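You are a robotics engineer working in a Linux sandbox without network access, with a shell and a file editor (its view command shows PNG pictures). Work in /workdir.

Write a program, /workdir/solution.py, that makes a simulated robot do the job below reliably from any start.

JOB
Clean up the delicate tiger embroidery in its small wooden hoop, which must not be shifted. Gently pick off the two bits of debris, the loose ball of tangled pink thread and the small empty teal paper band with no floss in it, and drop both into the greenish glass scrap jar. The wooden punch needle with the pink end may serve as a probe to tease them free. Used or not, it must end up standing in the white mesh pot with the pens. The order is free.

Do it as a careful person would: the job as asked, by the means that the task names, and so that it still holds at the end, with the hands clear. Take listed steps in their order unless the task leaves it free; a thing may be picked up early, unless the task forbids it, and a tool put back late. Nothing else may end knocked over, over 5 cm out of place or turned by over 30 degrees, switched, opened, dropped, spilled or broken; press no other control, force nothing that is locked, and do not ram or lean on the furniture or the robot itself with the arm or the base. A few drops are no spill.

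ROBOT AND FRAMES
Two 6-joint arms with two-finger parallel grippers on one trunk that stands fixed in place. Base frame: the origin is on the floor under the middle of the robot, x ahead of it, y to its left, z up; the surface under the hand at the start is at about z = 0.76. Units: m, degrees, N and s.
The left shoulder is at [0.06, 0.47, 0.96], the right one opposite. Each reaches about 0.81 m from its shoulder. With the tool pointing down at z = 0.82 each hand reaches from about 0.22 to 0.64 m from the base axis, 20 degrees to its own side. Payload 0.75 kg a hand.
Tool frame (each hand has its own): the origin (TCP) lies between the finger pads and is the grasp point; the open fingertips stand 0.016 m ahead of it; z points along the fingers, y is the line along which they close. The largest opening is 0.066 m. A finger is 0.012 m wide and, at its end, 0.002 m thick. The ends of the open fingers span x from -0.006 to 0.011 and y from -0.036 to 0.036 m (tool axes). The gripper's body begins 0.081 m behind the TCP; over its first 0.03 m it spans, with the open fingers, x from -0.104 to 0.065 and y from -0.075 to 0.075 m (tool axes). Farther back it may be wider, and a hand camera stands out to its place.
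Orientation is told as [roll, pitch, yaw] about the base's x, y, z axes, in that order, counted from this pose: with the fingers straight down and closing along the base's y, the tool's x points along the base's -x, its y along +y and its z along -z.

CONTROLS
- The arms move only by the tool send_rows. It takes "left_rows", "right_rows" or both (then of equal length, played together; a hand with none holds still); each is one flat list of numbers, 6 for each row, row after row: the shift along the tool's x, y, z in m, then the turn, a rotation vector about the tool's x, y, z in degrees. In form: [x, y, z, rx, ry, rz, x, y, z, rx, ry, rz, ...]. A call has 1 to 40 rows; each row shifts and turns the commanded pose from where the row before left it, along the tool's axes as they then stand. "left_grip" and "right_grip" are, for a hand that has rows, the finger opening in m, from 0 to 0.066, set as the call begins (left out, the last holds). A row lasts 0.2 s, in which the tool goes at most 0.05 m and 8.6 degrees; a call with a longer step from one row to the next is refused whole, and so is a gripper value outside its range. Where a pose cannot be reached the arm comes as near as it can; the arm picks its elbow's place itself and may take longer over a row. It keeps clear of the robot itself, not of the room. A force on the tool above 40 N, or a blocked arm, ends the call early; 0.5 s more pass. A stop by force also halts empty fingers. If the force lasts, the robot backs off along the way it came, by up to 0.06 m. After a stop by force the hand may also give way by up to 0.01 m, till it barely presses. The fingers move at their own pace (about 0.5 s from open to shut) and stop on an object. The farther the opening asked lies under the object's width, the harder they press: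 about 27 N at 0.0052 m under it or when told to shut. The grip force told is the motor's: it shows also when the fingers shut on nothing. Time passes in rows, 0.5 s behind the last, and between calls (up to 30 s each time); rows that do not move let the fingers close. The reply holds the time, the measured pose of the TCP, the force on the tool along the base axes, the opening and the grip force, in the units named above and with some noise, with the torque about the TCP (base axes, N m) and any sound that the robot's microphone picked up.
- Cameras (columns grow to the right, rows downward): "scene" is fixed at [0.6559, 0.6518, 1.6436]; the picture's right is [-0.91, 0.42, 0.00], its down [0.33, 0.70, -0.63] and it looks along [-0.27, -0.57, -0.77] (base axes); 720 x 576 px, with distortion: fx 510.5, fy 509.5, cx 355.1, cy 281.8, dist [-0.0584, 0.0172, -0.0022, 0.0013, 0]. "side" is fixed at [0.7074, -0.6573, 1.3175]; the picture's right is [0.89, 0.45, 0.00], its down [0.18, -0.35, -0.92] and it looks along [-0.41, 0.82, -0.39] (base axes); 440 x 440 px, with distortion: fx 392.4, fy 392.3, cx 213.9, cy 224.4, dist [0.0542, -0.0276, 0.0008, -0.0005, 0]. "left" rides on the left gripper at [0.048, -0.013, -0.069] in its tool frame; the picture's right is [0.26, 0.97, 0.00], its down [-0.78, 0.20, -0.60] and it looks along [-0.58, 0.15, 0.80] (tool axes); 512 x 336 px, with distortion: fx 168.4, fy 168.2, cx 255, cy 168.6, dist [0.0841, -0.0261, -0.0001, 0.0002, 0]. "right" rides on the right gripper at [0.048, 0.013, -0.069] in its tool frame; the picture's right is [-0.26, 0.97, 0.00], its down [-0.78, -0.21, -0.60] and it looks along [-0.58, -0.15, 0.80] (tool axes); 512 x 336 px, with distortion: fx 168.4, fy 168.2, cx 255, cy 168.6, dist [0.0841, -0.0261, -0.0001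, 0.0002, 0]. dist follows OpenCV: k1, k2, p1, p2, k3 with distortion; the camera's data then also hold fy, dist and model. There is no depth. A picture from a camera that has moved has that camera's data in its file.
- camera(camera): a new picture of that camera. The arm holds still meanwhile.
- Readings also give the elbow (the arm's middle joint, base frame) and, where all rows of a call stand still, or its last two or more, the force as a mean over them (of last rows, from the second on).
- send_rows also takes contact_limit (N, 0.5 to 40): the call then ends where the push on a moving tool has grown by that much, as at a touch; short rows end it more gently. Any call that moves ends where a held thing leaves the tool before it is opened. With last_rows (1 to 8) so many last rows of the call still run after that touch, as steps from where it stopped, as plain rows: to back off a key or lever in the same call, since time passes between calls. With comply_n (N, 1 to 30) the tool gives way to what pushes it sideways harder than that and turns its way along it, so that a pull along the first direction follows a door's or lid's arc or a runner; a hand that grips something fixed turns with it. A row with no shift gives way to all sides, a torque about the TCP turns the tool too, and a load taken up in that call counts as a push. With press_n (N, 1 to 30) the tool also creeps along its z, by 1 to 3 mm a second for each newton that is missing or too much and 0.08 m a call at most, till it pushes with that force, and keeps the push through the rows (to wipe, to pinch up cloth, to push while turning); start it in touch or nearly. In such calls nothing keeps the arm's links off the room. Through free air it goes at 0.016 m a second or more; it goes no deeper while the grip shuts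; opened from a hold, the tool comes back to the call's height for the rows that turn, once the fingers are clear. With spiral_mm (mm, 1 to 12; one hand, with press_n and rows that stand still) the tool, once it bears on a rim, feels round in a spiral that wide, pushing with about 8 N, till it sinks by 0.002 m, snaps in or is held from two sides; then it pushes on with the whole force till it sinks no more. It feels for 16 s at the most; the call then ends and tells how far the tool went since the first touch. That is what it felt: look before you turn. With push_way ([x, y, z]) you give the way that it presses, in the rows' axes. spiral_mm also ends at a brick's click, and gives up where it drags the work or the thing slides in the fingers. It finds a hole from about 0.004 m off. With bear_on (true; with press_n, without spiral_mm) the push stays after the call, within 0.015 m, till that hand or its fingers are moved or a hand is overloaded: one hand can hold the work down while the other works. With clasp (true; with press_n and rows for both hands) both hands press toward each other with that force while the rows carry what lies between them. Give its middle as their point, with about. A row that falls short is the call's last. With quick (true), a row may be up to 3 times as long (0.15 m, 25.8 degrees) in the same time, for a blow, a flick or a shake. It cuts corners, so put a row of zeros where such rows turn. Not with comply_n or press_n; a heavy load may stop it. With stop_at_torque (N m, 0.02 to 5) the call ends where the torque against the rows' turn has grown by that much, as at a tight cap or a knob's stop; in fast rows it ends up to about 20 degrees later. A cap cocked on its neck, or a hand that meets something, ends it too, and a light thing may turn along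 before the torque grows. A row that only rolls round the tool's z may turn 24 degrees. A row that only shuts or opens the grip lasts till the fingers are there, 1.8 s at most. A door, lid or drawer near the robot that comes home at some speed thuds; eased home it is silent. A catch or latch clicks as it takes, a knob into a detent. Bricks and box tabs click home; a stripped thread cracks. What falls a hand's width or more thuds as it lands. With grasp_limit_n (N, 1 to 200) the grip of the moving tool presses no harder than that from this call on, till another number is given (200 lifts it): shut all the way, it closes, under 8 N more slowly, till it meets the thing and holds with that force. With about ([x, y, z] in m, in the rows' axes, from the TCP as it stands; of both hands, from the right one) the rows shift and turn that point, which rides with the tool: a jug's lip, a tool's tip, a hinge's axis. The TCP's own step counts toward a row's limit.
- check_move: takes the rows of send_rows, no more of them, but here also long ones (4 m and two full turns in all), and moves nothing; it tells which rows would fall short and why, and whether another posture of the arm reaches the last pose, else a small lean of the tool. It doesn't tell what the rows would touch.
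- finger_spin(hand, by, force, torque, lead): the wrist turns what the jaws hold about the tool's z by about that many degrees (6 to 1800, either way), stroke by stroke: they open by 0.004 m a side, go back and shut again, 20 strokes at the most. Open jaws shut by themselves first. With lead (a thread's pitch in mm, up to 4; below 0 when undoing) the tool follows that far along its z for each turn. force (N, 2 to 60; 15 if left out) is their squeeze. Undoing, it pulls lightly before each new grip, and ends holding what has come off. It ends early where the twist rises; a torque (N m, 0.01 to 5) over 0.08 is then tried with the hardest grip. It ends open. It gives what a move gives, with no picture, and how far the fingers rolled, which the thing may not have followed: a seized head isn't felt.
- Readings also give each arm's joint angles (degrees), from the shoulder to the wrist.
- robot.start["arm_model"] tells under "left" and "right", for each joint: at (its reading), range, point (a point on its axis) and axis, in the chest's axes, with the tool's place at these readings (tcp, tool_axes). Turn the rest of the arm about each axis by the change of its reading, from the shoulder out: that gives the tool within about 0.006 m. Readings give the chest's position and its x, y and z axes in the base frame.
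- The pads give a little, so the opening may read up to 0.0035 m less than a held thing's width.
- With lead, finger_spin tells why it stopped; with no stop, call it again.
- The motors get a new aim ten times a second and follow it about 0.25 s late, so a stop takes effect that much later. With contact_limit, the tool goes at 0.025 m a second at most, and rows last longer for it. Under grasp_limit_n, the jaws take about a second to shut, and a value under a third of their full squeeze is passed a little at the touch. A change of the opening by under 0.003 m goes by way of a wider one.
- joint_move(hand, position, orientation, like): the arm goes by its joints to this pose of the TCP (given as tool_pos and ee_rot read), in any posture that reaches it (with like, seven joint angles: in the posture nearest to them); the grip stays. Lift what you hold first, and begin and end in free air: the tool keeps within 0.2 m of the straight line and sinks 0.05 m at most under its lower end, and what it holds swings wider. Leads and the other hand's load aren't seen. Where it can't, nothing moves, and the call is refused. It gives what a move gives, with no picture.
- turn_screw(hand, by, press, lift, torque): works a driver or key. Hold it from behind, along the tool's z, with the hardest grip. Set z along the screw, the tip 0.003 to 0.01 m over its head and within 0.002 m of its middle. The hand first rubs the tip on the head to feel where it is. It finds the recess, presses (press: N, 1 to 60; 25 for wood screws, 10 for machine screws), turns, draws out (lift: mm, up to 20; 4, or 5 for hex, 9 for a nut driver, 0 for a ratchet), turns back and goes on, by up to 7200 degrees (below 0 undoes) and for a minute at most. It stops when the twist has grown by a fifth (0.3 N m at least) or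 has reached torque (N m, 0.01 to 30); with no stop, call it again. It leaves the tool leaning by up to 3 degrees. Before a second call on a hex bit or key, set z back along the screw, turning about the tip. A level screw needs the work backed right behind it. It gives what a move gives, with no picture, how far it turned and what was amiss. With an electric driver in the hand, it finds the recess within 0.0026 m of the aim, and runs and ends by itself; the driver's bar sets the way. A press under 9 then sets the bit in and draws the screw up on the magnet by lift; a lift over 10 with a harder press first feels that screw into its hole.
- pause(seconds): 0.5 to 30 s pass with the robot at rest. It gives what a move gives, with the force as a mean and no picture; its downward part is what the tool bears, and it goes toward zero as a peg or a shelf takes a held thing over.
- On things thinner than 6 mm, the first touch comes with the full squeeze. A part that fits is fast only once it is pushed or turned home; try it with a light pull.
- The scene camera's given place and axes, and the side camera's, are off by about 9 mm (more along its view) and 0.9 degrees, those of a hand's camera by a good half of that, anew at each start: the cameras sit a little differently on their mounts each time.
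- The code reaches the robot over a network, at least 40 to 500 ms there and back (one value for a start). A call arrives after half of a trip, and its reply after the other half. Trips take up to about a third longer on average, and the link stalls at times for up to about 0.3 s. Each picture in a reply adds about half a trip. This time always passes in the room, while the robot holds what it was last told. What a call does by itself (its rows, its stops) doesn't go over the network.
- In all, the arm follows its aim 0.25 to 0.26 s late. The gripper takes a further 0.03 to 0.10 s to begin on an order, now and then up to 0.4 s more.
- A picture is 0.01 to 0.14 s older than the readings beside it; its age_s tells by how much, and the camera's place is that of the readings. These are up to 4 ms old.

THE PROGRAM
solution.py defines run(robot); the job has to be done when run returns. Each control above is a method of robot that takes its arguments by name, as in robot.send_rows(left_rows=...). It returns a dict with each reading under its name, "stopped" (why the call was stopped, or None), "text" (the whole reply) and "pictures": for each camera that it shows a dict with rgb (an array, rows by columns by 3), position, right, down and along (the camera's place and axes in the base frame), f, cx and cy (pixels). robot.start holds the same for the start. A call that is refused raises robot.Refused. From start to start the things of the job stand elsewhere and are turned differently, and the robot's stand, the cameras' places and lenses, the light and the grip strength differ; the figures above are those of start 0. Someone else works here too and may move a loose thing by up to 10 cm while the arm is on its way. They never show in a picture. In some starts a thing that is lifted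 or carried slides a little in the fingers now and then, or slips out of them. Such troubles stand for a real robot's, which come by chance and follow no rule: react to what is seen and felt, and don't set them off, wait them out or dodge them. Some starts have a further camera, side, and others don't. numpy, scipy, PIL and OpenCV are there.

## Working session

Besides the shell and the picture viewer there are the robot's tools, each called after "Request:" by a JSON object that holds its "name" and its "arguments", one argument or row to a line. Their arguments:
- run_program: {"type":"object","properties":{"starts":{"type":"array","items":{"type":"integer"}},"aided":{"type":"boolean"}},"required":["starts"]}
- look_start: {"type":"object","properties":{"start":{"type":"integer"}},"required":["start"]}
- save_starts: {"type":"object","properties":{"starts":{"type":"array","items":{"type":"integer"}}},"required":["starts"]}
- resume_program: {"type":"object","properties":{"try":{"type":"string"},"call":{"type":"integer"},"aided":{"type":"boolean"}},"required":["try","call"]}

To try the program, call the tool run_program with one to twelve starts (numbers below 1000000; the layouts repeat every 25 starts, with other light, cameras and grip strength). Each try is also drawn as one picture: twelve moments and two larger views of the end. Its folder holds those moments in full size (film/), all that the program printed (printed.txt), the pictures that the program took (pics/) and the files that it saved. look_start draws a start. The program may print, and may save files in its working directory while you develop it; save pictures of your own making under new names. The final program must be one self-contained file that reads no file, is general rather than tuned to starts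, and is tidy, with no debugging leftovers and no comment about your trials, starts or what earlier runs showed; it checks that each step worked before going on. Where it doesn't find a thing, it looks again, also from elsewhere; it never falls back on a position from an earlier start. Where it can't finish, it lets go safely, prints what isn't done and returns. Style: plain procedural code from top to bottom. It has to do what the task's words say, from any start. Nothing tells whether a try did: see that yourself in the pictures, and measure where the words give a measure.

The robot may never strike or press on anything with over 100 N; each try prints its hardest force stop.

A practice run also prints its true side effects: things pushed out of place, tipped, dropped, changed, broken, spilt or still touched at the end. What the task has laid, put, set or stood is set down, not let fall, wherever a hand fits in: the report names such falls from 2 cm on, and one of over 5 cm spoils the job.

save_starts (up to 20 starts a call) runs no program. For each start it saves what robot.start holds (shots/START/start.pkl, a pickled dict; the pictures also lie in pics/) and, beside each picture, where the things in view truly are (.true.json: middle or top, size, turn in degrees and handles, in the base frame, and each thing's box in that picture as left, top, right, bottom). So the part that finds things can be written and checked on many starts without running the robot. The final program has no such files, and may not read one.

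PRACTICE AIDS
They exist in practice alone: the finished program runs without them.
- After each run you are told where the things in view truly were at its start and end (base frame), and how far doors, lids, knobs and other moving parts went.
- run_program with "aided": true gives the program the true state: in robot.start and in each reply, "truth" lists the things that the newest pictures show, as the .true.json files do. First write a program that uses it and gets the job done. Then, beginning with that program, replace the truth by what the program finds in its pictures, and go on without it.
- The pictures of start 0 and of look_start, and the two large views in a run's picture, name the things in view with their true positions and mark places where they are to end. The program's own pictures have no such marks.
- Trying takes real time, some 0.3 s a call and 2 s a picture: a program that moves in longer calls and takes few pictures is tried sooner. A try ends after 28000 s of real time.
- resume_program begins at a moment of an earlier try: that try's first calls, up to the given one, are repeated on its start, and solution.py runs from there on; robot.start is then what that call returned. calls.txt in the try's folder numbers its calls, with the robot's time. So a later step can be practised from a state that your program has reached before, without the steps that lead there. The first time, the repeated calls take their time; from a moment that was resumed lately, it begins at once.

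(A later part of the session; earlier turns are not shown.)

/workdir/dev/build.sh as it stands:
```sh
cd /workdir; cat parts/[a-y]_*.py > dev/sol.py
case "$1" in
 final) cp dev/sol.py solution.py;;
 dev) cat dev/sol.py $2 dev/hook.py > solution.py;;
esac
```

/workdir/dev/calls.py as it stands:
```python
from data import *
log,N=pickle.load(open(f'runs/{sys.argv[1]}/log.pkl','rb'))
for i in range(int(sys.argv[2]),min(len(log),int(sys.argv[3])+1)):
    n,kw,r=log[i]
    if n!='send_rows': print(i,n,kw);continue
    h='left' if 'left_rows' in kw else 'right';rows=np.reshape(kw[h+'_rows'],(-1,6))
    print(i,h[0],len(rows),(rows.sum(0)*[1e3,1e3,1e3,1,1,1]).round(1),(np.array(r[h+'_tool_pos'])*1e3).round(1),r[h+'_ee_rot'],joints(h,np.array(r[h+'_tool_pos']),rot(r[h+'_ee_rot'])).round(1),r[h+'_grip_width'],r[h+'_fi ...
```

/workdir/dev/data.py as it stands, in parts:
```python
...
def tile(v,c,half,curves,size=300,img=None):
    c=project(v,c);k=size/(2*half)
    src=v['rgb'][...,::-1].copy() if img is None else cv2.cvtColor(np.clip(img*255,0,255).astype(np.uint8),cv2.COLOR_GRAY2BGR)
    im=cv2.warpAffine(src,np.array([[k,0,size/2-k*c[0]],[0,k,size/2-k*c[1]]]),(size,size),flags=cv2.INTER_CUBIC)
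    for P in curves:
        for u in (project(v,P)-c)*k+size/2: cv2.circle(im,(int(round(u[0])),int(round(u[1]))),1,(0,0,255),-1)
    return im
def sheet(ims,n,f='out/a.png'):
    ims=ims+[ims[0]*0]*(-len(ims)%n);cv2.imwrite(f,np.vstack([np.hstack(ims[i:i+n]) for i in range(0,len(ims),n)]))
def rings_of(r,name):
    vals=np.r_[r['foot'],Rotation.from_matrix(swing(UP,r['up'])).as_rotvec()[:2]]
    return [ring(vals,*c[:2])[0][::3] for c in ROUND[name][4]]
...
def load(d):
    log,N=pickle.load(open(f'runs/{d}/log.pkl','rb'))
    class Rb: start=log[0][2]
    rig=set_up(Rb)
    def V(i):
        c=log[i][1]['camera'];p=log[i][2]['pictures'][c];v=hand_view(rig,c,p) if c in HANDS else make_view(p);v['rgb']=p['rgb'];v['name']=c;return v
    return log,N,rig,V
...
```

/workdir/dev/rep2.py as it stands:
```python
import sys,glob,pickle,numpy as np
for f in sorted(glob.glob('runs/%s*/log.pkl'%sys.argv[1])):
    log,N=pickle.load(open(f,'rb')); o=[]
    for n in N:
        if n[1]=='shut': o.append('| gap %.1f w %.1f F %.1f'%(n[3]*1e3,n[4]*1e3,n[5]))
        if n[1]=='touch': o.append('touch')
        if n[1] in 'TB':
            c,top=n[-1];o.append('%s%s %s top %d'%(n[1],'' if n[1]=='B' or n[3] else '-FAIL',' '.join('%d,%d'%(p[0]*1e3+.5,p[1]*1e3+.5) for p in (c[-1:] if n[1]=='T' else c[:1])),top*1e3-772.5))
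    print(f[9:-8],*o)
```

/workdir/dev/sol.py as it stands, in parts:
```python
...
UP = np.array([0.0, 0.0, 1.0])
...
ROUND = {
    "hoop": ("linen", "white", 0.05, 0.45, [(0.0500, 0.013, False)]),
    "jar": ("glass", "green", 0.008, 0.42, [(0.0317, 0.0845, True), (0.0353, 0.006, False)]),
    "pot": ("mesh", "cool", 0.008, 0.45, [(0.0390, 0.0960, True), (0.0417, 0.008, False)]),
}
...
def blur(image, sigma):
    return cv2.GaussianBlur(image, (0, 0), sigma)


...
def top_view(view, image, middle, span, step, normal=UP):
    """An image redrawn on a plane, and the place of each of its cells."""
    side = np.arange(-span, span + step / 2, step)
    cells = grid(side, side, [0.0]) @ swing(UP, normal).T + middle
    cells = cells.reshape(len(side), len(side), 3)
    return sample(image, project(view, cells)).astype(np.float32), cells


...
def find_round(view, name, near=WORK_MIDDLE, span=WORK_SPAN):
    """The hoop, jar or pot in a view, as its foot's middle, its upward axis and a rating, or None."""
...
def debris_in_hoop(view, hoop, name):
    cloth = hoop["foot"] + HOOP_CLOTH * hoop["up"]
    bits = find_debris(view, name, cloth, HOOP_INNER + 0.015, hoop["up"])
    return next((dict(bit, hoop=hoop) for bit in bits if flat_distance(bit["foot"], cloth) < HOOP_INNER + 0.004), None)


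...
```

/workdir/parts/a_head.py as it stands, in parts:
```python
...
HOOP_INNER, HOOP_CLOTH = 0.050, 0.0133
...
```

```bash
cd /workdir && python3 dev/rep2.py 039; cut -c1-260 runs/039_start21/notes.txt | head -60
```

```text
start10 | gap 4.0 w 22.5 F 2.2 T-FAIL 664,351 top 9 | gap 0.5 w 21.6 F 1.7 T 668,353 top 9 B 658,361 top 9 | gap 3.4 w 24.1 F 0.0 T-FAIL 672,356 top 9 | gap 0.8 w 20.1 F 2.3 T 671,356 top 16 B 666,362 top 16
start17 | gap 2.9 w 21.1 F 1.5 T 664,302 top 9 B 652,320 top 9 | gap 5.7 w 20.9 F 1.5 T 664,302 top 12 B 652,322 top 13 | gap 3.1 w 23.9 F 2.6 T 663,302 top 12 B 655,323 top 12 | gap 2.2 w 21.3 F 1.4 T 664,302 top 12 B 652,320 top 12
start21 T-FAIL 664,302 top 10 | gap 1.0 w 21.0 F 1.1 T 665,302 top 12 B 651,317 top 12 T-FAIL 665,302 top 12 T-FAIL 665,302 top 12
start22 | gap 4.1 w 21.2 F 3.1 T 664,351 top 9 B 652,370 top 10 | gap 2.6 w 20.9 F 4.2 T 664,351 top 10 B 651,369 top 11 | gap 4.3 w 21.6 F 0.9 T 664,351 top 11 B 650,369 top 12 | gap 2.8 w 21.0 F 0.9 T 664,351 top 18 B 649,369 top 17
start3 | gap 4.1 w 25.2 F 0.2 T 664,352 top 9 B 651,369 top 11 | gap 1.9 w 21.1 F 1.2 T 664,352 top 10 B 650,369 top 12 | gap 2.9 w 21.4 F 0.9 T 663,351 top 10 B 650,369 top 12 | gap 4.7 w 21.6 F 1.5 T 663,351 top 12 B 650,369 top 12
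start9 | gap 3.1 w 22.9 F 6.0 T 664,351 top 9 B 653,369 top 9 | gap 3.2 w 20.0 F 0.8 T 664,351 top 9 B 651,369 top 11 | gap 0.2 w 21.5 F 1.3 T 662,351 top 21 B 650,366 top 18 | gap 1.7 w 21.5 F 1.6 T 662,351 top 19 B 652,364 top 19
12 off 0.065 0.06138 [-0.0058 0.0012 0] [-0.2 -22.2 -65.2] [-8.334 23.25 31.61 -19.75 70.37 61.75]
14 off 0.024 0.02429 [0.0013 0.0009 0] [-0.2 -19.4 -61.9] [-9.241 20.61 32.81 -16.83 66.83 57.86]
26 T 0 False (([0.654 0.32 0.781] [0.664 0.302 0.767]) 0.783)
36 off 0.065 0.06207 [-0.0105 0.0047 0] [-0.5 -22.5 -69.2] [-7.698 23.3 31.61 -20.96 72.15 66.41]
38 off 0.024 0.02207 [0.005 -0.0006 0] [-0.5 -22.6 -64.8] [-8.205 20.68 33.96 -20.92 65.74 63.53]
40 off 0.024 0.01557 [-0.0021 -0.0008 0] [0.8 -22.4 -65.3] [-8.574 23.19 40.46 -20.83 60.97 64.88]
53 off 0.024 0.007933 [-0.0022 -0.0013 0] [0.3 -22 -65.4] [-8.573 22.61 40.67 -20.83 60.89 65.22]
56 eased True 0.000133
56 down thread tangle 0.002833 [-8.607 21.94 40.73 -20.65 61.01 65.14]
58 shut thread tangle 0.001033 0.021 1.1
60 lift 0.0088 ([0.0015 0.0001 0.0001] 0.04043 0.6889) 0.021
64 lift 0.0183 ([0.0016 0.0002 -0.0001] 0.08304 0.7333) 0.0179
66 lift 0.0348 ([0.0015 0.0004 -0.0002] 0.08196 0.7889) 0.0172
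68 lift 0.045 ([0.0011 0.0007 -0.0005] 0.1212 0.8889) 0.0172
70 lift 0.0569 ([0.0011 0.001 0.0002] 0.07677 0.9667) 0.0172
72 lift 0.0695 ([0.0009 0.0009 -0.0004] 0.1366 0.8556) 0.0172
74 lift 0.081 ([0.0009 0.0014 -0.0003] 0.1093 0.7889) 0.0172
76 T 1 True (([0.671 0.316 0.882] [0.665 0.302 0.767]) 0.785)
91 B 1 (([0.651 0.317 0.781] [0.665 0.302 0.767]) 0.785)
101 off 0.065 0.06111 [-0.0067 0.0003 0] [0.2 -16.4 -53.5] [-11.15 23.89 31.61 -11.5 70.24 45.07]
103 off 0.024 0.02362 [0.002 0.001 0] [0.2 -16 -49.2] [-11.32 22.28 35.57 -10.65 64.23 41.45]
112 off 0.024 0.01578 [-0.0045 0.003 0] [-0.7 -14.8 -49] [-11.35 20.78 35.24 -10.58 64.54 41.38]
114 off 0.024 0.01718 [0.0009 -0.0006 0] [-0.5 -19.4 -48.9] [-10.72 22.57 39.5 -14.38 58.72 44.21]
130 T 2 False (([0.651 0.317 0.781] [0.665 0.302 0.767]) 0.785)
140 off 0.065 0.06355 [-0.0094 0.0055 0] [0.4 -16.7 -57.2] [-10.53 24.09 31.61 -12.47 70.99 49.5]
142 off 0.024 0.02328 [0.0002 -0.0034 0] [0 -16 -49.9] [-11.65 22.03 35.14 -10.89 64.6 41.88]
144 off 0.024 0.01997 [-0.0032 0.0017 0] [-0.3 -15.4 -49.3] [-11.39 21.86 36.19 -10.73 63.99 41.68]
150 T 3 False (([0.651 0.317 0.781] [0.665 0.302 0.767]) 0.785)
```

```bash
cd /workdir && python3 dev/calls.py 039_start21 10 27 | cut -c1-250; python3 dev/calls.py 039_start21 112 131 | cut -c1-250; python3 dev/calls.py 039_start21 142 151 | cut -c1-250
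```

```text
10 l 16 [-30.2  27.5  40.5  20.3   8.2  46.1] [642.3 321.6 954.5] [0.0, -22.5, -65.6] [ -8.1  33.5  31.6 -19.1  79.9  58.9] 0.038 0.0 [-29.1, 3.7, -4.8] 
11 l 9 [24.6 17.7 99.4 -0.2  0.1  0. ] [665.2 317.  852.3] [-0.2, -22.2, -65.2] [ -8.3  23.3  31.6 -19.8  70.4  61.8] 0.038 0.1 [-28.8, 3.8, 0.6] 
12 camera {'camera': 'left'}
13 l 7 [18.6 -3.5 37.7 -0.7  3.4 -3.8] [662.7 318.  815.7] [-0.2, -19.4, -61.9] [ -9.2  20.6  32.8 -16.8  66.8  57.9] 0.038 0.0 [4.2, 0.3, 5.4] 
14 camera {'camera': 'left'}
15 l 2 [-0.9  1.  -2.  -0.  -0.2  0.1] [661.7 317.9 813.3] [-0.6, -19.1, -61.7] [ -9.3  20.3  32.5 -16.8  67.2  57.6] 0.038 0.0 [-29.1, 4.3, 2.0] 
16 l 2 [ 1.4 -0.5  2.7  0.2  0.2 -0.1] [662.4 318.  813. ] [-0.4, -19.2, -61.7] [ -9.3  20.3  32.6 -16.7  66.9  57.6] 0.038 0.0 [0.4, 0.1, 5.1] 
17 l 2 [ 1.4 -0.6  2.7  0.2  0.2 -0.1] [662.4 318.  811.5] [-0.3, -19.2, -61.6] [ -9.3  20.3  32.9 -16.7  66.5  57.6] 0.038 0.1 [5.2, 0.0, 4.0] 
18 l 2 [ 1.4 -0.6  2.7  0.2  0.2 -0.1] [659.7 318.5 805. ] [-1.1, -18.6, -61.4] [ -9.3  19.7  32.8 -16.6  66.9  57.5] 0.038 0.1 [-28.0, 4.0, 1.9] 
19 l 2 [ 1.1 -0.4  2.1  0.2  0.1 -0.1] [659.9 318.3 804.7] [-1.0, -18.6, -61.4] [ -9.3  19.7  32.9 -16.6  66.8  57.5] 0.038 0.0 [-0.6, 0.6, 4.7] 
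20 l 2 [ 1.  -0.4  1.9  0.1  0.1 -0.1] [659.4 318.6 802.3] [-1.0, -18.6, -61.3] [ -9.3  19.7  33.4 -16.6  66.3  57.5] 0.038 0.1 [6.2, -0.5, 4.4] 
21 l 2 [ 0.4 -0.2  0.8  0.1  0.1 -0. ] [657.8 317.9 799.4] [-1.5, -18.5, -61.5] [ -9.3  19.3  33.3 -16.9  66.6  57.9] 0.038 0.0 [-26.5, 3.9, 2.4] 
22 camera {'camera': 'left'}
23 l 2 [-4.5  1.7 -8.7 -0.7 -0.5  0.2] [658.3 317.6 799.6] [-1.5, -18.6, -61.5] [ -9.3  19.2  33.1 -17.   66.7  57.9] 0.038 0.1 [13.1, -0.7, 0.8] 
24 l 2 [0. 0. 0. 0. 0. 0.] [658.3 317.6 799.5] [-1.5, -18.6, -61.5] [ -9.3  19.2  33.1 -17.   66.6  57.9] 0.038 0.0 [10.6, -3.2, -0.3] 
25 l 9 [-13.9   5.3 -26.8  -2.1  -1.7   0.7] [661.9 316.9 812.5] [-0.5, -19.3, -61.9] [ -9.3  20.2  32.7 -16.9  66.9  57.9] 0.038 0.0 [24.0, -4.4, -6.4] 
26 camera {'camera': 'left'}
27 l 8 [ -32.1  -22.1 -138.    -0.1    0.     0.1] [636.  323.8 952.3] [-0.4, -19.1, -61.8] [ -9.1  34.   32.1 -15.5  80.7  53.7] 0.038 0.2 [14.7, -1.5, -3.1] 
112 camera {'camera': 'left'}
113 l 7 [-17.1   5.8 -23.9  -1.7  -6.4   0.2] [661.9 312.9 801.4] [-0.5, -19.4, -48.9] [-10.7  22.6  39.5 -14.4  58.7  44.2] 0.0382 0.1 [30.6, -6.3, -5.5] 
114 camera {'camera': 'left'}
115 l 2 [-1.7 -0.1 -1.4 -0.1 -0.   0.1] [661.9 312.9 801.8] [-0.5, -19.4, -48.9] [-10.7  22.6  39.5 -14.4  58.8  44.2] 0.0382 0.1 [7.7, -1.3, -7.7] 
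116 l 2 [ 3.7 -1.1  6.1  0.4  0.5 -0.1] [661.5 313.2 802.4] [-0.6, -19.3, -48.9] [-10.7  22.7  39.4 -14.4  59.   44.2] 0.0382 0.0 [-0.6, -0.1, -4.8] 
117 l 2 [ 3.7 -1.1  6.1  0.4  0.5 -0.1] [660.8 313.1 801.9] [-0.7, -19.2, -49.0] [-10.7  22.7  39.5 -14.4  59.1  44.3] 0.0382 0.1 [-14.3, 1.6, -1.3] 
118 l 2 [ 2.6 -0.7  4.4  0.3  0.4 -0.1] [661.2 314.3 801.6] [-0.6, -19.0, -48.5] [-10.7  22.6  39.5 -14.   59.1  43.7] 0.0382 0.0 [-18.8, 4.9, -0.7] 
119 l 2 [ 1.6 -0.5  2.8  0.2  0.2 -0.1] [661.9 314.2 801.8] [-0.5, -19.2, -48.5] [-10.7  22.6  39.5 -14.1  58.8  43.7] 0.0382 0.1 [11.1, -1.4, 1.8] 
120 l 2 [ 1.6 -0.5  2.6  0.2  0.2 -0.1] [660.5 313.5 801.4] [-0.8, -19.1, -48.8] [-10.7  22.6  39.6 -14.4  59.1  44.2] 0.0382 0.1 [-22.7, 4.1, 1.6] 
121 l 2 [ 1.6 -0.4  2.6  0.2  0.2 -0.1] [661.7 313.1 801.7] [-0.5, -19.4, -49.0] [-10.7  22.6  39.6 -14.4  58.7  44.4] 0.0382 0.1 [3.6, -0.8, 3.7] 
122 l 2 [ 1.6 -0.5  2.6  0.2  0.2 -0.1] [660.7 313.7 799.5] [-0.7, -19.1, -49.0] [-10.7  22.4  39.6 -14.4  58.9  44.4] 0.0382 0.1 [-11.5, 2.6, 4.2] 
123 l 2 [ 1.6 -0.5  2.6  0.2  0.2 -0.1] [660.4 314.2 797.3] [-0.7, -18.9, -48.6] [-10.7  22.3  39.7 -14.1  58.7  43.9] 0.0382 0.0 [0.5, 0.7, 4.6] 
124 l 2 [ 1.1 -0.3  1.8  0.1  0.1 -0. ] [660.  313.5 794.4] [-1.1, -18.9, -48.4] [-10.7  21.9  39.5 -14.5  58.7  44. ] 0.0382 0.0 [-3.1, 1.5, 3.6] 
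125 l 2 [ 0.4 -0.1  0.7  0.   0.1 -0. ] [659.2 313.5 792.3] [-1.2, -18.8, -48.4] [-10.7  21.8  39.7 -14.5  58.6  44. ] 0.0382 0.1 [-7.8, 1.4, 4.0] 
126 camera {'camera': 'left'}
127 l 2 [-5.   1.4 -8.4 -0.5 -0.7  0.2] [658.7 314.4 792.1] [-1.2, -18.4, -48.5] [-10.7  21.7  39.5 -14.2  59.   43.9] 0.0382 0.1 [-15.8, 3.0, -0.4] 
128 l 2 [0. 0. 0. 0. 0. 0.] [658.8 314.3 792.2] [-1.2, -18.4, -48.4] [-10.7  21.7  39.5 -14.1  59.   43.8] 0.0382 0.0 [-3.0, 0.9, 0.7] 
129 l 9 [-15.3   4.3 -26.3  -1.6  -2.2   0.6] [662.6 312.3 806.1] [-0.4, -19.7, -48.7] [-10.7  23.   39.5 -14.4  58.8  43.9] 0.0382 0.1 [14.9, -1.5, -5.9] 
130 camera {'camera': 'left'}
131 l 8 [ -39.8  -11.  -145.9   -0.1   -0.     0.1] [647.5 314.7 953.8] [-0.6, -19.5, -49.0] [-10.8  33.8  31.6 -12.7  77.4  39.5] 0.0382 0.0 [0.9, -0.7, -7.8] 
142 camera {'camera': 'left'}
143 l 4 [ 6.3  3.6  3.   0.   0.3 -0.7] [657.1 315.6 806.8] [-0.3, -15.4, -49.3] [-11.4  21.9  36.2 -10.7  64.   41.7] 0.0382 0.1 [-10.4, 1.8, 2.8] 
144 camera {'camera': 'left'}
145 l 5 [-14.5   4.  -20.5  -1.   -4.5   1.1] [659.3 314.6 803.3] [-0.7, -17.9, -49.8] [-10.8  22.3  38.2 -13.4  61.1  44.3] 0.0382 0.0 [30.6, -6.8, -4.8] 
146 camera {'camera': 'left'}
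147 l 2 [ 3.2 -1.5  7.2  0.4  0.7 -0.1] [659.1 314.7 803.3] [-0.7, -17.9, -49.8] [-10.8  22.3  38.3 -13.4  61.   44.3] 0.0382 0.1 [-0.5, 0.0, -4.4] 
148 l 2 [0. 0. 0. 0. 0. 0.] [659.2 314.8 803.6] [-0.7, -17.9, -49.8] [-10.8  22.3  38.3 -13.4  61.1  44.3] 0.0382 0.1 [0.2, -0.3, -3.4] 
149 l 9 [-14.6   4.3 -26.6  -1.6  -2.1   0.6] [664.5 314.2 825.1] [0.6, -19.2, -50.0] [-10.8  24.1  37.8 -13.1  61.5  43.9] 0.0382 0.1 [26.3, -4.1, -4.7] 
150 camera {'camera': 'left'}
```

```bash
cd /workdir && cat parts/c_find.py
```

```text
def find_debris(view, name, near, span, normal=UP):
    """Blobs of this debris's colour and size on the plane through near, largest first."""
    colour, height, (least, most) = DEBRIS[name][:3]
    step = max(0.0005, span / 250)
    redrawn, cells = top_view(view, view[colour], near + height * normal, span, step, normal)
    mask = (blur(redrawn, 0.0015 / step) > 0.45).astype(np.uint8)
    blobs = []
    for contour in cv2.findContours(mask, cv2.RETR_EXTERNAL, cv2.CHAIN_APPROX_SIMPLE)[0]:
        area = cv2.contourArea(contour) * step ** 2
        corners = cv2.boxPoints(cv2.minAreaRect(contour))[:, ::-1] @ np.stack(
            [cells[1, 0] - cells[0, 0], cells[0, 1] - cells[0, 0]]) + cells[0, 0]
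        short, long = sorted((corners[1] - corners[0], corners[2] - corners[1]), key=np.linalg.norm)
        if least < area < most and np.linalg.norm(long) < 0.042:
            blobs.append({"name": name, "foot": corners.mean(0) - height * normal, "way": unit(long), "up": normal, "area": area})
    return sorted(blobs, key=lambda blob: -blob["area"])


def needle_match(view, ends, ways):
    """How well each pose (pink end, direction to the tip) matches a wooden handle in the view."""
    def seen(colour, at, aside=0.0):
        points = ends[:, None] + np.asarray(at)[:, None] * ways[:, None] + aside * across[:, None]
        return sample(view[colour], project(view, points))

    across, at = unit(np.cross(ways, ends - view["place"])), np.linspace(0.03, 0.095, 7)
    body = (seen("brown", at, 0.003) + seen("brown", at, -0.003)) / 2
    flanks = (seen("brown", at, 0.014) + seen("brown", at, -0.014)) / 2
    return (body - flanks).mean(1) - 0.2 * seen("brown", [0.112])[:, 0] + 0.2 * seen("pink", [0.008, 0.019]).mean(1)


def fit_needle(views, end, way, spread, reaches=(4, 3, 2)):
    """Refine the needle's pose on its outline. The rating is the share of the outline seen in each view."""
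    first = unit(np.cross(way, UP if abs(way[2]) < 0.9 else [1.0, 0.0, 0.0]))
    at = np.r_[np.linspace(0.006, 0.020, 6), np.linspace(0.028, 0.085, 16), np.linspace(0.091, 0.101, 6)]
    radius = np.interp(at, NEEDLE_AT, NEEDLE_RADIUS)
    slope = (np.interp(at + 1e-4, NEEDLE_AT, NEEDLE_RADIUS) - radius) / 1e-4
    arc = np.linspace(-0.8, 0.8, 7)[:, None]

    def pose(values):
        return end + values[:3], unit(way + values[3] * first + values[4] * np.cross(way, first))

    def shape(values):
        start, along = pose(values)
        curves = []
        for view in views:
            across = unit(np.cross(along, start - view["place"]))
            facing = np.cross(along, across)
            points = [start + at[:, None] * along + side * radius[:, None] * across for side in (1, -1)]
            tangents = [-side * along - slope[:, None] * across for side in (1, -1)]
            for place, size in ((0.0232, 0.009), (0.104, 0.002)):
                points.append(start + place * along + size * (np.cos(arc) * facing + np.sin(arc) * across))
                tangents.append(np.cos(arc) * across - np.sin(arc) * facing)
            curves.append((view, view["unlike_wood"], 0, np.concatenate(points), np.concatenate(tangents)))
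        return curves

    values, seen = fit_outline(shape, np.zeros(5), spread, reaches, 0.008)
    start, along = pose(values)
    return {"end": start, "way": along, "rating": seen}


def find_lying_needle(view, near=WORK_MIDDLE, span=WORK_SPAN, least=0.6):
    """The needle lying on the table, or None. Its distance is told by its size in a close view only."""
    redrawn, cells = top_view(view, view["pink"], np.r_[near[:2], TABLE_Z + 0.009], span, 0.002)
    heat = blur(redrawn, 2.5)
    spots = [cells[cell] for cell in peaks(heat * (heat > 0.3), 30, 7)]
    if not spots:
        return None
    ways = np.tile(heading(np.radians(np.arange(0, 360, 3.0))), (len(spots), 1))
    ends = np.repeat(spots, 120, axis=0) - 0.013 * ways
    match = needle_match(view, ends, ways)
    end, way = ends[match.argmax()], ways[match.argmax()]
    close = np.linalg.norm(end - view["place"]) < 0.18
    needle = fit_needle([view], end, way, np.array([0.02, 0.02, 0.01, 0.2, 0.07]), (10, 5, 3, 2) if close else (4, 3, 2))
    note("lying", match.max(), needle)
    if min(match.max(), needle["rating"][0]) < least:
        return None
    rays = needle["end"] + np.outer([0, 0.09], needle["way"]) - view["place"]
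    end, neck = view["place"] + rays * (TABLE_Z + 0.009 - view["place"][2]) / rays[:, 2:]
    return needle if close else {"end": end, "way": unit(neck - end)}


def seen_from_pot(view, pot):
    """The same view in the pot's own frame: origin under its middle, z truly up."""
    level = swing(pot["up"], UP)
    return dict(view, place=level @ (view["place"] - pot["foot"]), axes=level @ view["axes"])


def find_pens(views):
    """The pens that lean in the pot, as their ends in the pot's frame: lines that are dark in all views."""
    angles = np.radians(grid(np.arange(0, 360, 4.0), np.arange(130, 231, 4.0)))
    feet = (POT_INNER - PEN_RADIUS) * heading(angles[:, 0]) + 0.006 * UP
    ways = unit((POT_INNER - PEN_RADIUS) * heading(angles.sum(1)) + POT_TOP * UP - feet)
    points = feet[:, None] + np.linspace(0.01, 0.125, 16)[:, None] * ways[:, None]
    match = np.min([sample(ramp(blur(view["light"], 1.0), 0.75, 0.15), project(view, points))
                    for view in views], axis=0).mean(1)
    pens = []
    while len(pens) < 2 and match.max() > 0.2:
        best = match.argmax()
        pens.append((feet[best], feet[best] + PEN_LENGTH * ways[best]))
        match[(segment_distance(points, *pens[-1]) < 0.016).mean(1) > 0.5] = 0
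    return pens


def find_held_needle(views, end, way, span):
    """The needle within a span of an expected pose, from views in the pot's frame, or None."""
    if len(views) < 2:
        return None
    shifts = grid(*[np.linspace(-span, span, 15)] * 3)
    for tilts in ([np.zeros(3)], grid(*[np.linspace(-7, 7, 5) * span] * 2, [0.0])):
        ways = np.repeat(turn(tilts) @ way, len(shifts), axis=0)
        ends = end + 0.06 * (way - ways) + np.tile(shifts, (len(tilts), 1))
        best = sum(needle_match(view, ends, ways) for view in views).argmax()
        end, way, shifts = ends[best], ways[best], grid(*[np.linspace(-0.2, 0.2, 7) * span] * 3)
    needle = fit_needle(views, end, way, np.array([0.01, 0.01, 0.01, 0.1, 0.1]))
    note("held", needle)
    return needle if (needle["rating"] > 0.35).sum() >= 2 else None


def find_standing_needle(views):
    """Whether two of these views in the pot's frame show the needle standing on its tip in it."""
    if len(views) < 2:
        return False
    spots = grid(*[np.arange(-0.036, 0.037, 0.004)] * 2, [0.0])
    spots = spots[np.linalg.norm(spots, axis=1) < POT_INNER]
    tips, rims = np.repeat(spots[::3], len(spots), axis=0) + POT_FLOOR * UP, np.tile(spots, (len(spots[::3]), 1))
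    ways = unit(tips - rims - POT_TOP * UP)
    match = np.sort([needle_match(view, tips - NEEDLE_LENGTH * ways, ways) for view in views], axis=0)[-2:].mean(0)
    note("standing", match.max(), tips[match.argmax()], ways[match.argmax()])
    return match.max() > 0.45
```

```bash
cd /workdir && cat dev/data.py; cat parts/b_pic.py
```

```text
import sys; sys.path.insert(0,'dev')
import pickle,json,glob,numpy as np,cv2,time
np.set_printoptions(suppress=True,linewidth=200,precision=4)
from sol import *
DOWN=np.diag([-1.,1,-1])
def rot(e): return Rotation.from_euler('xyz',e,degrees=True).as_matrix()@DOWN
def truth(th):
    T={}
    for t in th:
        if t['name']!='thread tangle' or t['centre'][2]>.776: T[t['name']]=np.array(t['centre'])
    N={'hoop':'tiger embroidery hoop','jar':'scrap jar','pot':'pen pot','needle':'punch needle','band':'empty skein band','tangle':'thread tangle'}
    T={k:T[v] for k,v in N.items()};T['hoop']=T['hoop']-[.004,0,0];return T
def mounts(st):
    M={}
    for h in HANDS:
        v=make_view(st['pictures'][h]);R=rot(st[h+'_ee_rot']);p=np.array(st[h+'_tool_pos'])
        v['place'],v['axes']=R.T@(v['place']-p),R.T@v['axes'];M[h]=((v['place'],v['axes']),find_mount(v,st[h+'_grip_width']))
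    return M
def hview(p,h,M):
    v=make_view(p)
    if h in M:
        (gp,gR),(tp,tR)=M[h];R=v['axes']@gR.T;t=v['place']-R@gp;v['place'],v['axes']=t+R@tp,R@tR;v['slack']=.07;v['tool']=(t,R)
    v['rgb']=p['rgb'];return v
def shots(n=range(40)):
    for s in n:
        st=pickle.load(open(f'shots/{s}/start.pkl','rb'))
        yield s,st,truth(sum([json.load(open(f'shots/{s}/pics/000_{c}.true.json'))['things'] for c in st['pictures']],[]))
def logs():
    for f in sorted(glob.glob('runs/006*/log.pkl')):
        log,_=pickle.load(open(f,'rb'));st=log[0][1];M=mounts(st)
        yield f[9:16],truth(st['truth']),[(t,c,hview(p,c,M)) for t,r,l in log[1:] for c,p in r['pictures'].items()]
def tile(v,c,half,curves,size=300,img=None):
    c=project(v,c);k=size/(2*half)
    src=v['rgb'][...,::-1].copy() if img is None else cv2.cvtColor(np.clip(img*255,0,255).astype(np.uint8),cv2.COLOR_GRAY2BGR)
    im=cv2.warpAffine(src,np.array([[k,0,size/2-k*c[0]],[0,k,size/2-k*c[1]]]),(size,size),flags=cv2.INTER_CUBIC)
    for P in curves:
        for u in (project(v,P)-c)*k+size/2: cv2.circle(im,(int(round(u[0])),int(round(u[1]))),1,(0,0,255),-1)
    return im
def sheet(ims,n,f='out/a.png'):
    ims=ims+[ims[0]*0]*(-len(ims)%n);cv2.imwrite(f,np.vstack([np.hstack(ims[i:i+n]) for i in range(0,len(ims),n)]))
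def rings_of(r,name):
    vals=np.r_[r['foot'],Rotation.from_matrix(swing(UP,r['up'])).as_rotvec()[:2]]
    return [ring(vals,*c[:2])[0][::3] for c in ROUND[name][4]]
import sol
sol.note=lambda *a:None
def load(d):
    log,N=pickle.load(open(f'runs/{d}/log.pkl','rb'))
    class Rb: start=log[0][2]
    rig=set_up(Rb)
    def V(i):
        c=log[i][1]['camera'];p=log[i][2]['pictures'][c];v=hand_view(rig,c,p) if c in HANDS else make_view(p);v['rgb']=p['rgb'];v['name']=c;return v
    return log,N,rig,V
def outline(v,end,way):
    at=np.linspace(0,.128,33);r=np.interp(at,NEEDLE_AT,NEEDLE_RADIUS);ac=unit(np.cross(way,end-v['place']))
    return [end+at[:,None]*way+s*r[:,None]*ac for s in(1,-1)]
# ---------------------------------------------------------------- pictures

def project(view, points):
    local = (points - view["place"]) @ view["axes"]
    depth = np.maximum(local[..., 2], 1e-3)
    x, y = local[..., 0] / depth, local[..., 1] / depth
    k1, k2, p1, p2, k3 = view["dist"]
    r2 = np.minimum(x * x + y * y, 3.2)
    gain = 1 + r2 * (k1 + r2 * (k2 + r2 * k3))
    x, y = np.clip(x, -5, 5), np.clip(y, -5, 5)
    bent = np.stack([x * gain + 2 * p1 * x * y + p2 * (r2 + 2 * x * x),
                     y * gain + 2 * p2 * x * y + p1 * (r2 + 2 * y * y)], -1)
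    return bent * view["focal"] + view["centre"]


def sample(image, pixels, outside=0.0):
    return map_coordinates(image, [pixels[..., 1], pixels[..., 0]], order=1, cval=outside)


def blur(image, sigma):
    return cv2.GaussianBlur(image, (0, 0), sigma)


def make_view(picture):
    """A camera's geometry, and its picture as feature images balanced on the table's colour."""
    axes = np.column_stack([picture["right"], picture["down"], picture["along"]])
    view = {"place": np.array(picture["position"], float), "axes": Rotation.from_matrix(axes).as_matrix(),
            "focal": np.array([picture["f"], picture.get("fy", picture["f"])]),
            "centre": np.array([picture["cx"], picture["cy"]]), "dist": picture.get("dist", np.zeros(5)),
            "slack": 0.015}
    rgb = blur(picture["rgb"].astype(np.float32), 0.6) + 10
    table = project(view, grid(np.arange(0.26, 0.72, 0.01), np.arange(-0.25, 0.7, 0.01), [TABLE_Z]))
    colours = np.stack([sample(rgb[..., c], table) for c in range(3)], -1)
    colours = colours[colours[:, 1] > 0]
    if len(colours) < 100:
        colours = rgb[::4, ::4].reshape(-1, 3)
    plain = np.median(colours[colours[:, 1] >= 0.7 * np.percentile(colours[:, 1], 90)], axis=0)
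    r, g, b = np.log(rgb / plain).transpose(2, 0, 1)
    view.update(
        light=np.exp(g), white=np.exp(b), green=g - r, cool=b - r, unlike_wood=np.exp(g) - np.exp(r),
        linen=ramp(b, -1.0, 0.0),
        glass=ramp(g - r, 0.02, 0.12) * ramp(g - r, 0.5, 0.35) * ramp(g - b, -0.04, 0.0) * ramp(g, -1.6, -1.2),
        mesh=ramp(b - r, -0.02, 0.12) * ramp(g, -1.4, -0.8),
        teal=ramp(g - r, 0.2, 0.4) * ramp(b - g, -0.15, -0.05) * ramp(b - g, 0.45, 0.3),
        pink=ramp(r - g, 0.12, 0.3) * ramp(b - g, 0.0, 0.12),
        brown=ramp(r - g, 0.08, 0.22) * ramp(b - g, -0.02, -0.12))
    return view


def top_view(view, image, middle, span, step, normal=UP):
    """An image redrawn on a plane, and the place of each of its cells."""
    side = np.arange(-span, span + step / 2, step)
    cells = grid(side, side, [0.0]) @ swing(UP, normal).T + middle
    cells = cells.reshape(len(side), len(side), 3)
    return sample(image, project(view, cells)).astype(np.float32), cells


def peaks(heat, count, apart):
    """The cells of the highest local maxima, best first."""
    tops = np.argwhere((heat >= cv2.dilate(heat, np.ones((apart, apart)))) & (heat > 0))
    return [tuple(cell) for cell in tops[np.argsort(-heat[tuple(tops.T)])[:count]]]


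def trace(image, pixels, normals, reach, ridge):
    """Shift along each normal to the strongest rising edge (or ridge that wide), and its strength."""
    steps = np.arange(-reach - 6, reach + 6.1, 0.25)
    lines = pixels[:, None] + steps[None, :, None] * normals[:, None]
    profile = sample(image, lines, np.nan)
    if ridge:
        response = 2 * (gaussian_filter1d(profile, 2 * ridge, truncate=3) - gaussian_filter1d(profile, 4 * ridge, truncate=3))
    else:
        response = 4 * gaussian_filter1d(profile, 2.0, order=1)
    response, steps = np.nan_to_num(response[:, 24:-24]), steps[24:-24]
    best, each = np.clip(response.argmax(1), 1, len(steps) - 2), np.arange(len(pixels))
    before, top, after = (response[each, best + k] for k in (-1, 0, 1))
    shift = steps[best] + 0.25 * np.clip(0.5 * (before - after) / np.minimum(before - 2 * top + after, -1e-9), -1, 1)
    return shift, np.where((top >= before) & (top >= after), top, 0)


def fit_outline(shape, guess, spread, reaches, floor):
    """Fit a model's curves to the pictures. Returns its parameters and each curve's share that is seen.

    shape(parameters) lists the curves as (view, image, ridge width or 0, points, tangents).
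    """
    found = guess
    for reach in reaches:
        marks = []
        for view, image, ridge, points, tangents in shape(found):
            pixels = project(view, points)
            normals = unit(project(view, points + 1e-4 * tangents) - pixels) @ np.array([[0, 1], [-1, 0]])
            shift, strength = trace(image, pixels, normals, reach, ridge)
            marks.append((pixels + shift[:, None] * normals, normals, strength > floor))

        def gaps(values):
            return [((project(curve[0], curve[3]) - mark) * normals).sum(1) * strong
                    for curve, (mark, normals, strong) in zip(shape(values), marks)]

        found = least_squares(lambda values: np.concatenate(gaps(values) + [0.5 * (values - guess) / spread]),
                              found, loss="cauchy", f_scale=max(0.4, reach / 5), x_scale=spread, max_nfev=15).x
    return found, np.array([np.mean(mark[2] & (abs(gap) < 0.7)) for mark, gap in zip(marks, gaps(found))])


# ---------------------------------------------------------------- finding things

def finger_outline(opening):
    points, tangents = [], []
    for side in (-1, 1):
        mirror = np.array([1, side, 1])
        front, back = (np.array([x, opening / 2, TIP_Z]) * mirror for x in (TIP_FRONT, TIP_BACK))
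        for start, way, low, high, sense in ((front, FRONT_EDGE * mirror, 0.003, 0.022, -side),
                                             (front, back - front, 0.2, 0.8, side),
                                             (back, BACK_EDGE * mirror, 0.004, 0.028, side)):
            points.append(start + np.linspace(low, high, 12)[:, None] * way)
            tangents.append(np.tile(unit(way) * sense, (12, 1)))
    return np.concatenate(points), np.concatenate(tangents)


def find_mount(view, opening):
    """A hand camera's true place and axes in the tool frame, from its picture of the fingers, or None."""
    points, tangents = finger_outline(opening)
    pixels = project(view, points)
    normals = unit(project(view, points + 1e-4 * tangents) - pixels) @ np.array([[0, 1], [-1, 0]])
    shifts = grid(np.arange(-0.013, 0.0131, 0.001), np.arange(-0.012, 0.0121, 0.001), np.arange(-0.02, 0.0201, 0.002))
    tried, light = project(view, points[::2] - shifts[:, None]), blur(view["light"], 1.2)
    contrast = (sample(light, tried + 2 * normals[::2]) - sample(light, tried - 2 * normals[::2])).mean(1)

    def mounted(values):
        return dict(view, place=view["place"] + values[:3], axes=turn(values[3:]) @ view["axes"])

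    values, seen = fit_outline(
        lambda values: [(mounted(values), view["light"], 0, points[part], tangents[part])
                        for part in np.arange(72).reshape(6, 12)],
        np.r_[shifts[contrast.argmax()], 0, 0, 0], np.full(6, 0.008), (4, 2, 2), 0.04)
    return (mounted(values)["place"], mounted(values)["axes"]) if seen.min() > 0.5 and seen.mean() > 0.8 else None


def ring(values, radius, height):
    """Points and tangents of a ring on a thing whose foot and tilt are given by five values."""
    outward = heading(np.linspace(0, 2 * np.pi, 90, endpoint=False))
    tilt = turn(np.r_[values[3:], 0])
    return values[:3] + (radius * outward + height * UP) @ tilt.T, np.cross(UP, outward) @ tilt.T


def find_round(view, name, near=WORK_MIDDLE, span=WORK_SPAN):
    """The hoop, jar or pot in a view, as its foot's middle, its upward axis and a rating, or None."""
    search, feature, floor, least, rings = ROUND[name]
    image, slack, step, border = view[feature], view["slack"], 0.002, 32
    cell_radius = np.linalg.norm(grid(*[np.arange(-border, border + 1) * step] * 2), axis=1)

    def band(radius):
        weights = np.exp(-0.5 * ((cell_radius - radius) / 0.0013) ** 2).astype(np.float32)
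        return weights.reshape(2 * border + 1, -1) / weights.sum()

    candidates = []
    for lift in np.arange(-2, 3) * 0.01 if slack > 0.03 else [0.0]:
        heat = 0
        for index, (radius, height, line) in enumerate(rings):
            middle = np.r_[near[:2], TABLE_Z + height + lift]
            redrawn, cells = top_view(view, view[search], middle, span + border * step, step)
            inner, on, outer = (cv2.filter2D(redrawn, -1, band(radius + shift))[border:-border, border:-border]
                                for shift in ((-0.005, 0, 0.005) if line else (-0.003, 0, 0.0025)))
            match = on - 0.3 * inner - 0.7 * outer if line else inner - outer
            heat = heat + (cv2.dilate(match, np.ones((1 + 2 * round(slack * 50),) * 2)) if index else match)
        candidates += [(heat[cell], cells[border:, border:][cell] - height * UP) for cell in peaks(heat, 3, 9)]

    best, falling = None, -image
    for _, foot in sorted(candidates, key=lambda candidate: -candidate[0])[:4]:
        width = np.clip(0.003 * view["focal"][0] / np.linalg.norm(foot + rings[0][1] * UP - view["place"]), 1.8, 3.5)
        values, seen = fit_outline(
            lambda values: [(view, image if line else falling, width * line, *ring(values, radius, height))
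                            for radius, height, line in rings],
            np.r_[foot, 0, 0], np.r_[0.02, 0.02, 0.3 * slack, slack, slack], (5, 3, 2), floor)
        rating = seen.prod() ** (1 / len(rings))
        if rating > (best["rating"] if best else least):
            best = {"foot": values[:3], "up": turn(np.r_[values[3:], 0])[:, 2], "rating": rating}
    return best
```

```bash
cd /workdir && cat > dev/t20.py <<'E'
from data import *
log,N,rig,V=load('039_start21')
ims=[]
for a,i in ((14,22),(114,126),(144,146)):
    v0=V(a);h0=find_round(v0,'hoop',np.array([.66,.3,.76]),.1);b0=debris_in_hoop(v0,h0,'thread tangle')
    v=V(i);h=find_round(v,'hoop',h0['foot'],.049);b=h and debris_in_hoop(v,h,'thread tangle')
    print(i,h0,b0 and b0['foot'],b0 and b0['area']);print('   ',h,b and b['foot'])
    if h:
        cloth=h['foot']+HOOP_CLOTH*h['up']
        r,c=top_view(v,v['pink'],cloth+.008*h['up'],.065,.0005,h['up'])
        m=(blur(r,3)>.45).astype(np.uint8)
        print([ (cv2.contourArea(k)*.25,cv2.minAreaRect(k)[1]) for k in cv2.findContours(m,cv2.RETR_EXTERNAL,cv2.CHAIN_APPROX_SIMPLE)[0]])
    ims+=[v0['rgb'][...,::-1],v['rgb'][...,::-1],cv2.cvtColor((v['pink']*255).astype(np.uint8),cv2.COLOR_GRAY2BGR)]
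sheet(ims,3)
E
sh dev/build.sh; python3 dev/t20.py
```

```text
22 {'foot': array([0.6597, 0.3019, 0.757 ]), 'up': array([ 0.0176, -0.0246,  0.9995]), 'rating': np.float64(0.8555555555555555)} [0.6549 0.3184 0.7708] 0.000345
    None None
126 {'foot': array([0.6659, 0.3016, 0.7518]), 'up': array([-0.0175,  0.0081,  0.9998]), 'rating': np.float64(0.4666666666666667)} [0.6562 0.3135 0.7649] 0.00033999999999999997
    {'foot': array([0.6702, 0.3008, 0.7502]), 'up': array([0.0097, 0.0467, 0.9989]), 'rating': np.float64(0.45555555555555555)} [0.6589 0.3115 0.7632]
[(413.375, (45.12153625488281, 50.76172637939453)), (13.0, (6.0, 11.0)), (91.0, (18.0, 24.0))]
146 {'foot': array([0.6624, 0.3024, 0.7559]), 'up': array([ 0.016 , -0.0147,  0.9998]), 'rating': np.float64(0.5333333333333333)} [0.6534 0.316  0.7696] 0.00032825
    {'foot': array([0.6611, 0.3024, 0.7566]), 'up': array([ 0.02  , -0.0213,  0.9996]), 'rating': np.float64(0.7333333333333333)} [0.6527 0.3166 0.7704]
[(323.25, (37.504608154296875, 49.4580192565918)), (75.25, (17.0, 22.0))]
```

View /workdir/out/a.png

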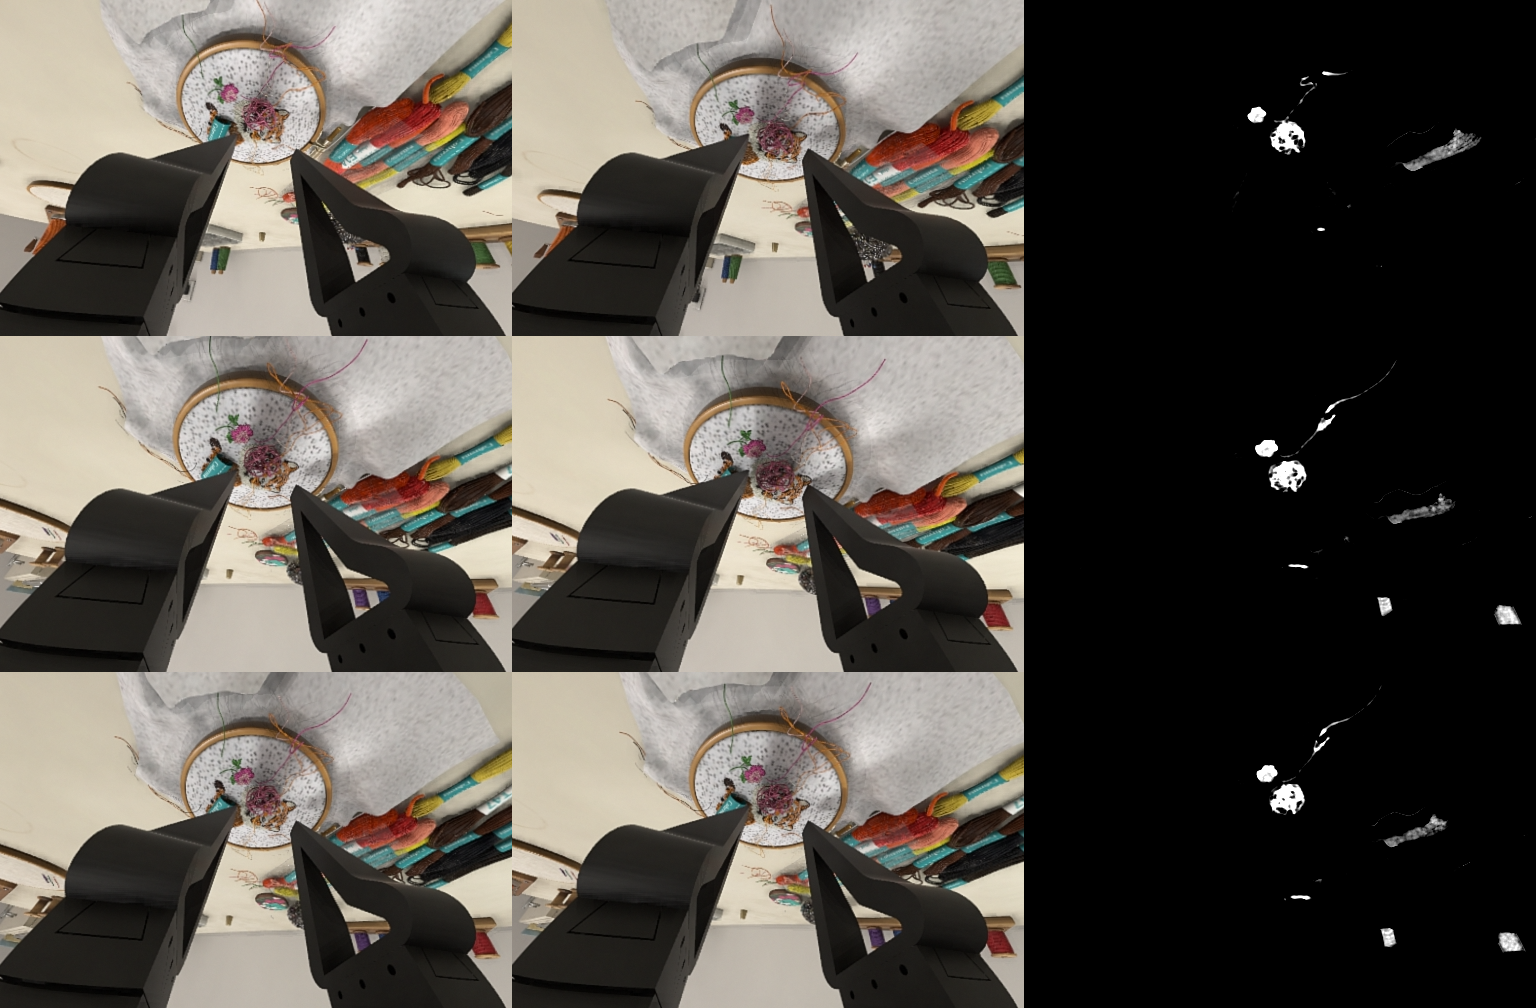

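```bash
cd /workdir && cat > dev/t21.py <<'E'
from data import *
import sol
log,N,rig,V=load('039_start21')
ims=[]
sol.ROUND['hoop']=("linen", "white", 0.05, 0.1, [(0.0500, 0.013, False)])
for i in (14,22,114,126,144,146):
    v=V(i);h=find_round(v,'hoop',np.array([.66,.302,.756]),.049)
    print(i,h)
    ims+=[tile(v,h['foot']+.013*UP,95,rings_of(h,'hoop'),500,v['white']*.7)]
sheet(ims,3)
E
python3 dev/t21.py
```

```text
14 {'foot': array([0.6575, 0.3032, 0.7579]), 'up': array([-0.0258, -0.0339,  0.9991]), 'rating': np.float64(0.6222222222222222)}
22 {'foot': array([0.6598, 0.3018, 0.7567]), 'up': array([ 0.0231, -0.0217,  0.9995]), 'rating': np.float64(0.7222222222222222)}
114 {'foot': array([0.663 , 0.3021, 0.7545]), 'up': array([-0.0046, -0.0177,  0.9998]), 'rating': np.float64(0.5777777777777777)}
126 {'foot': array([0.6652, 0.3015, 0.7536]), 'up': array([0.0011, 0.0043, 1.    ]), 'rating': np.float64(0.4888888888888889)}
144 {'foot': array([0.6612, 0.3025, 0.7572]), 'up': array([ 0.0221, -0.0258,  0.9994]), 'rating': np.float64(0.7888888888888889)}
146 {'foot': array([0.661 , 0.3024, 0.7567]), 'up': array([ 0.0192, -0.0246,  0.9995]), 'rating': np.float64(0.7888888888888889)}
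```

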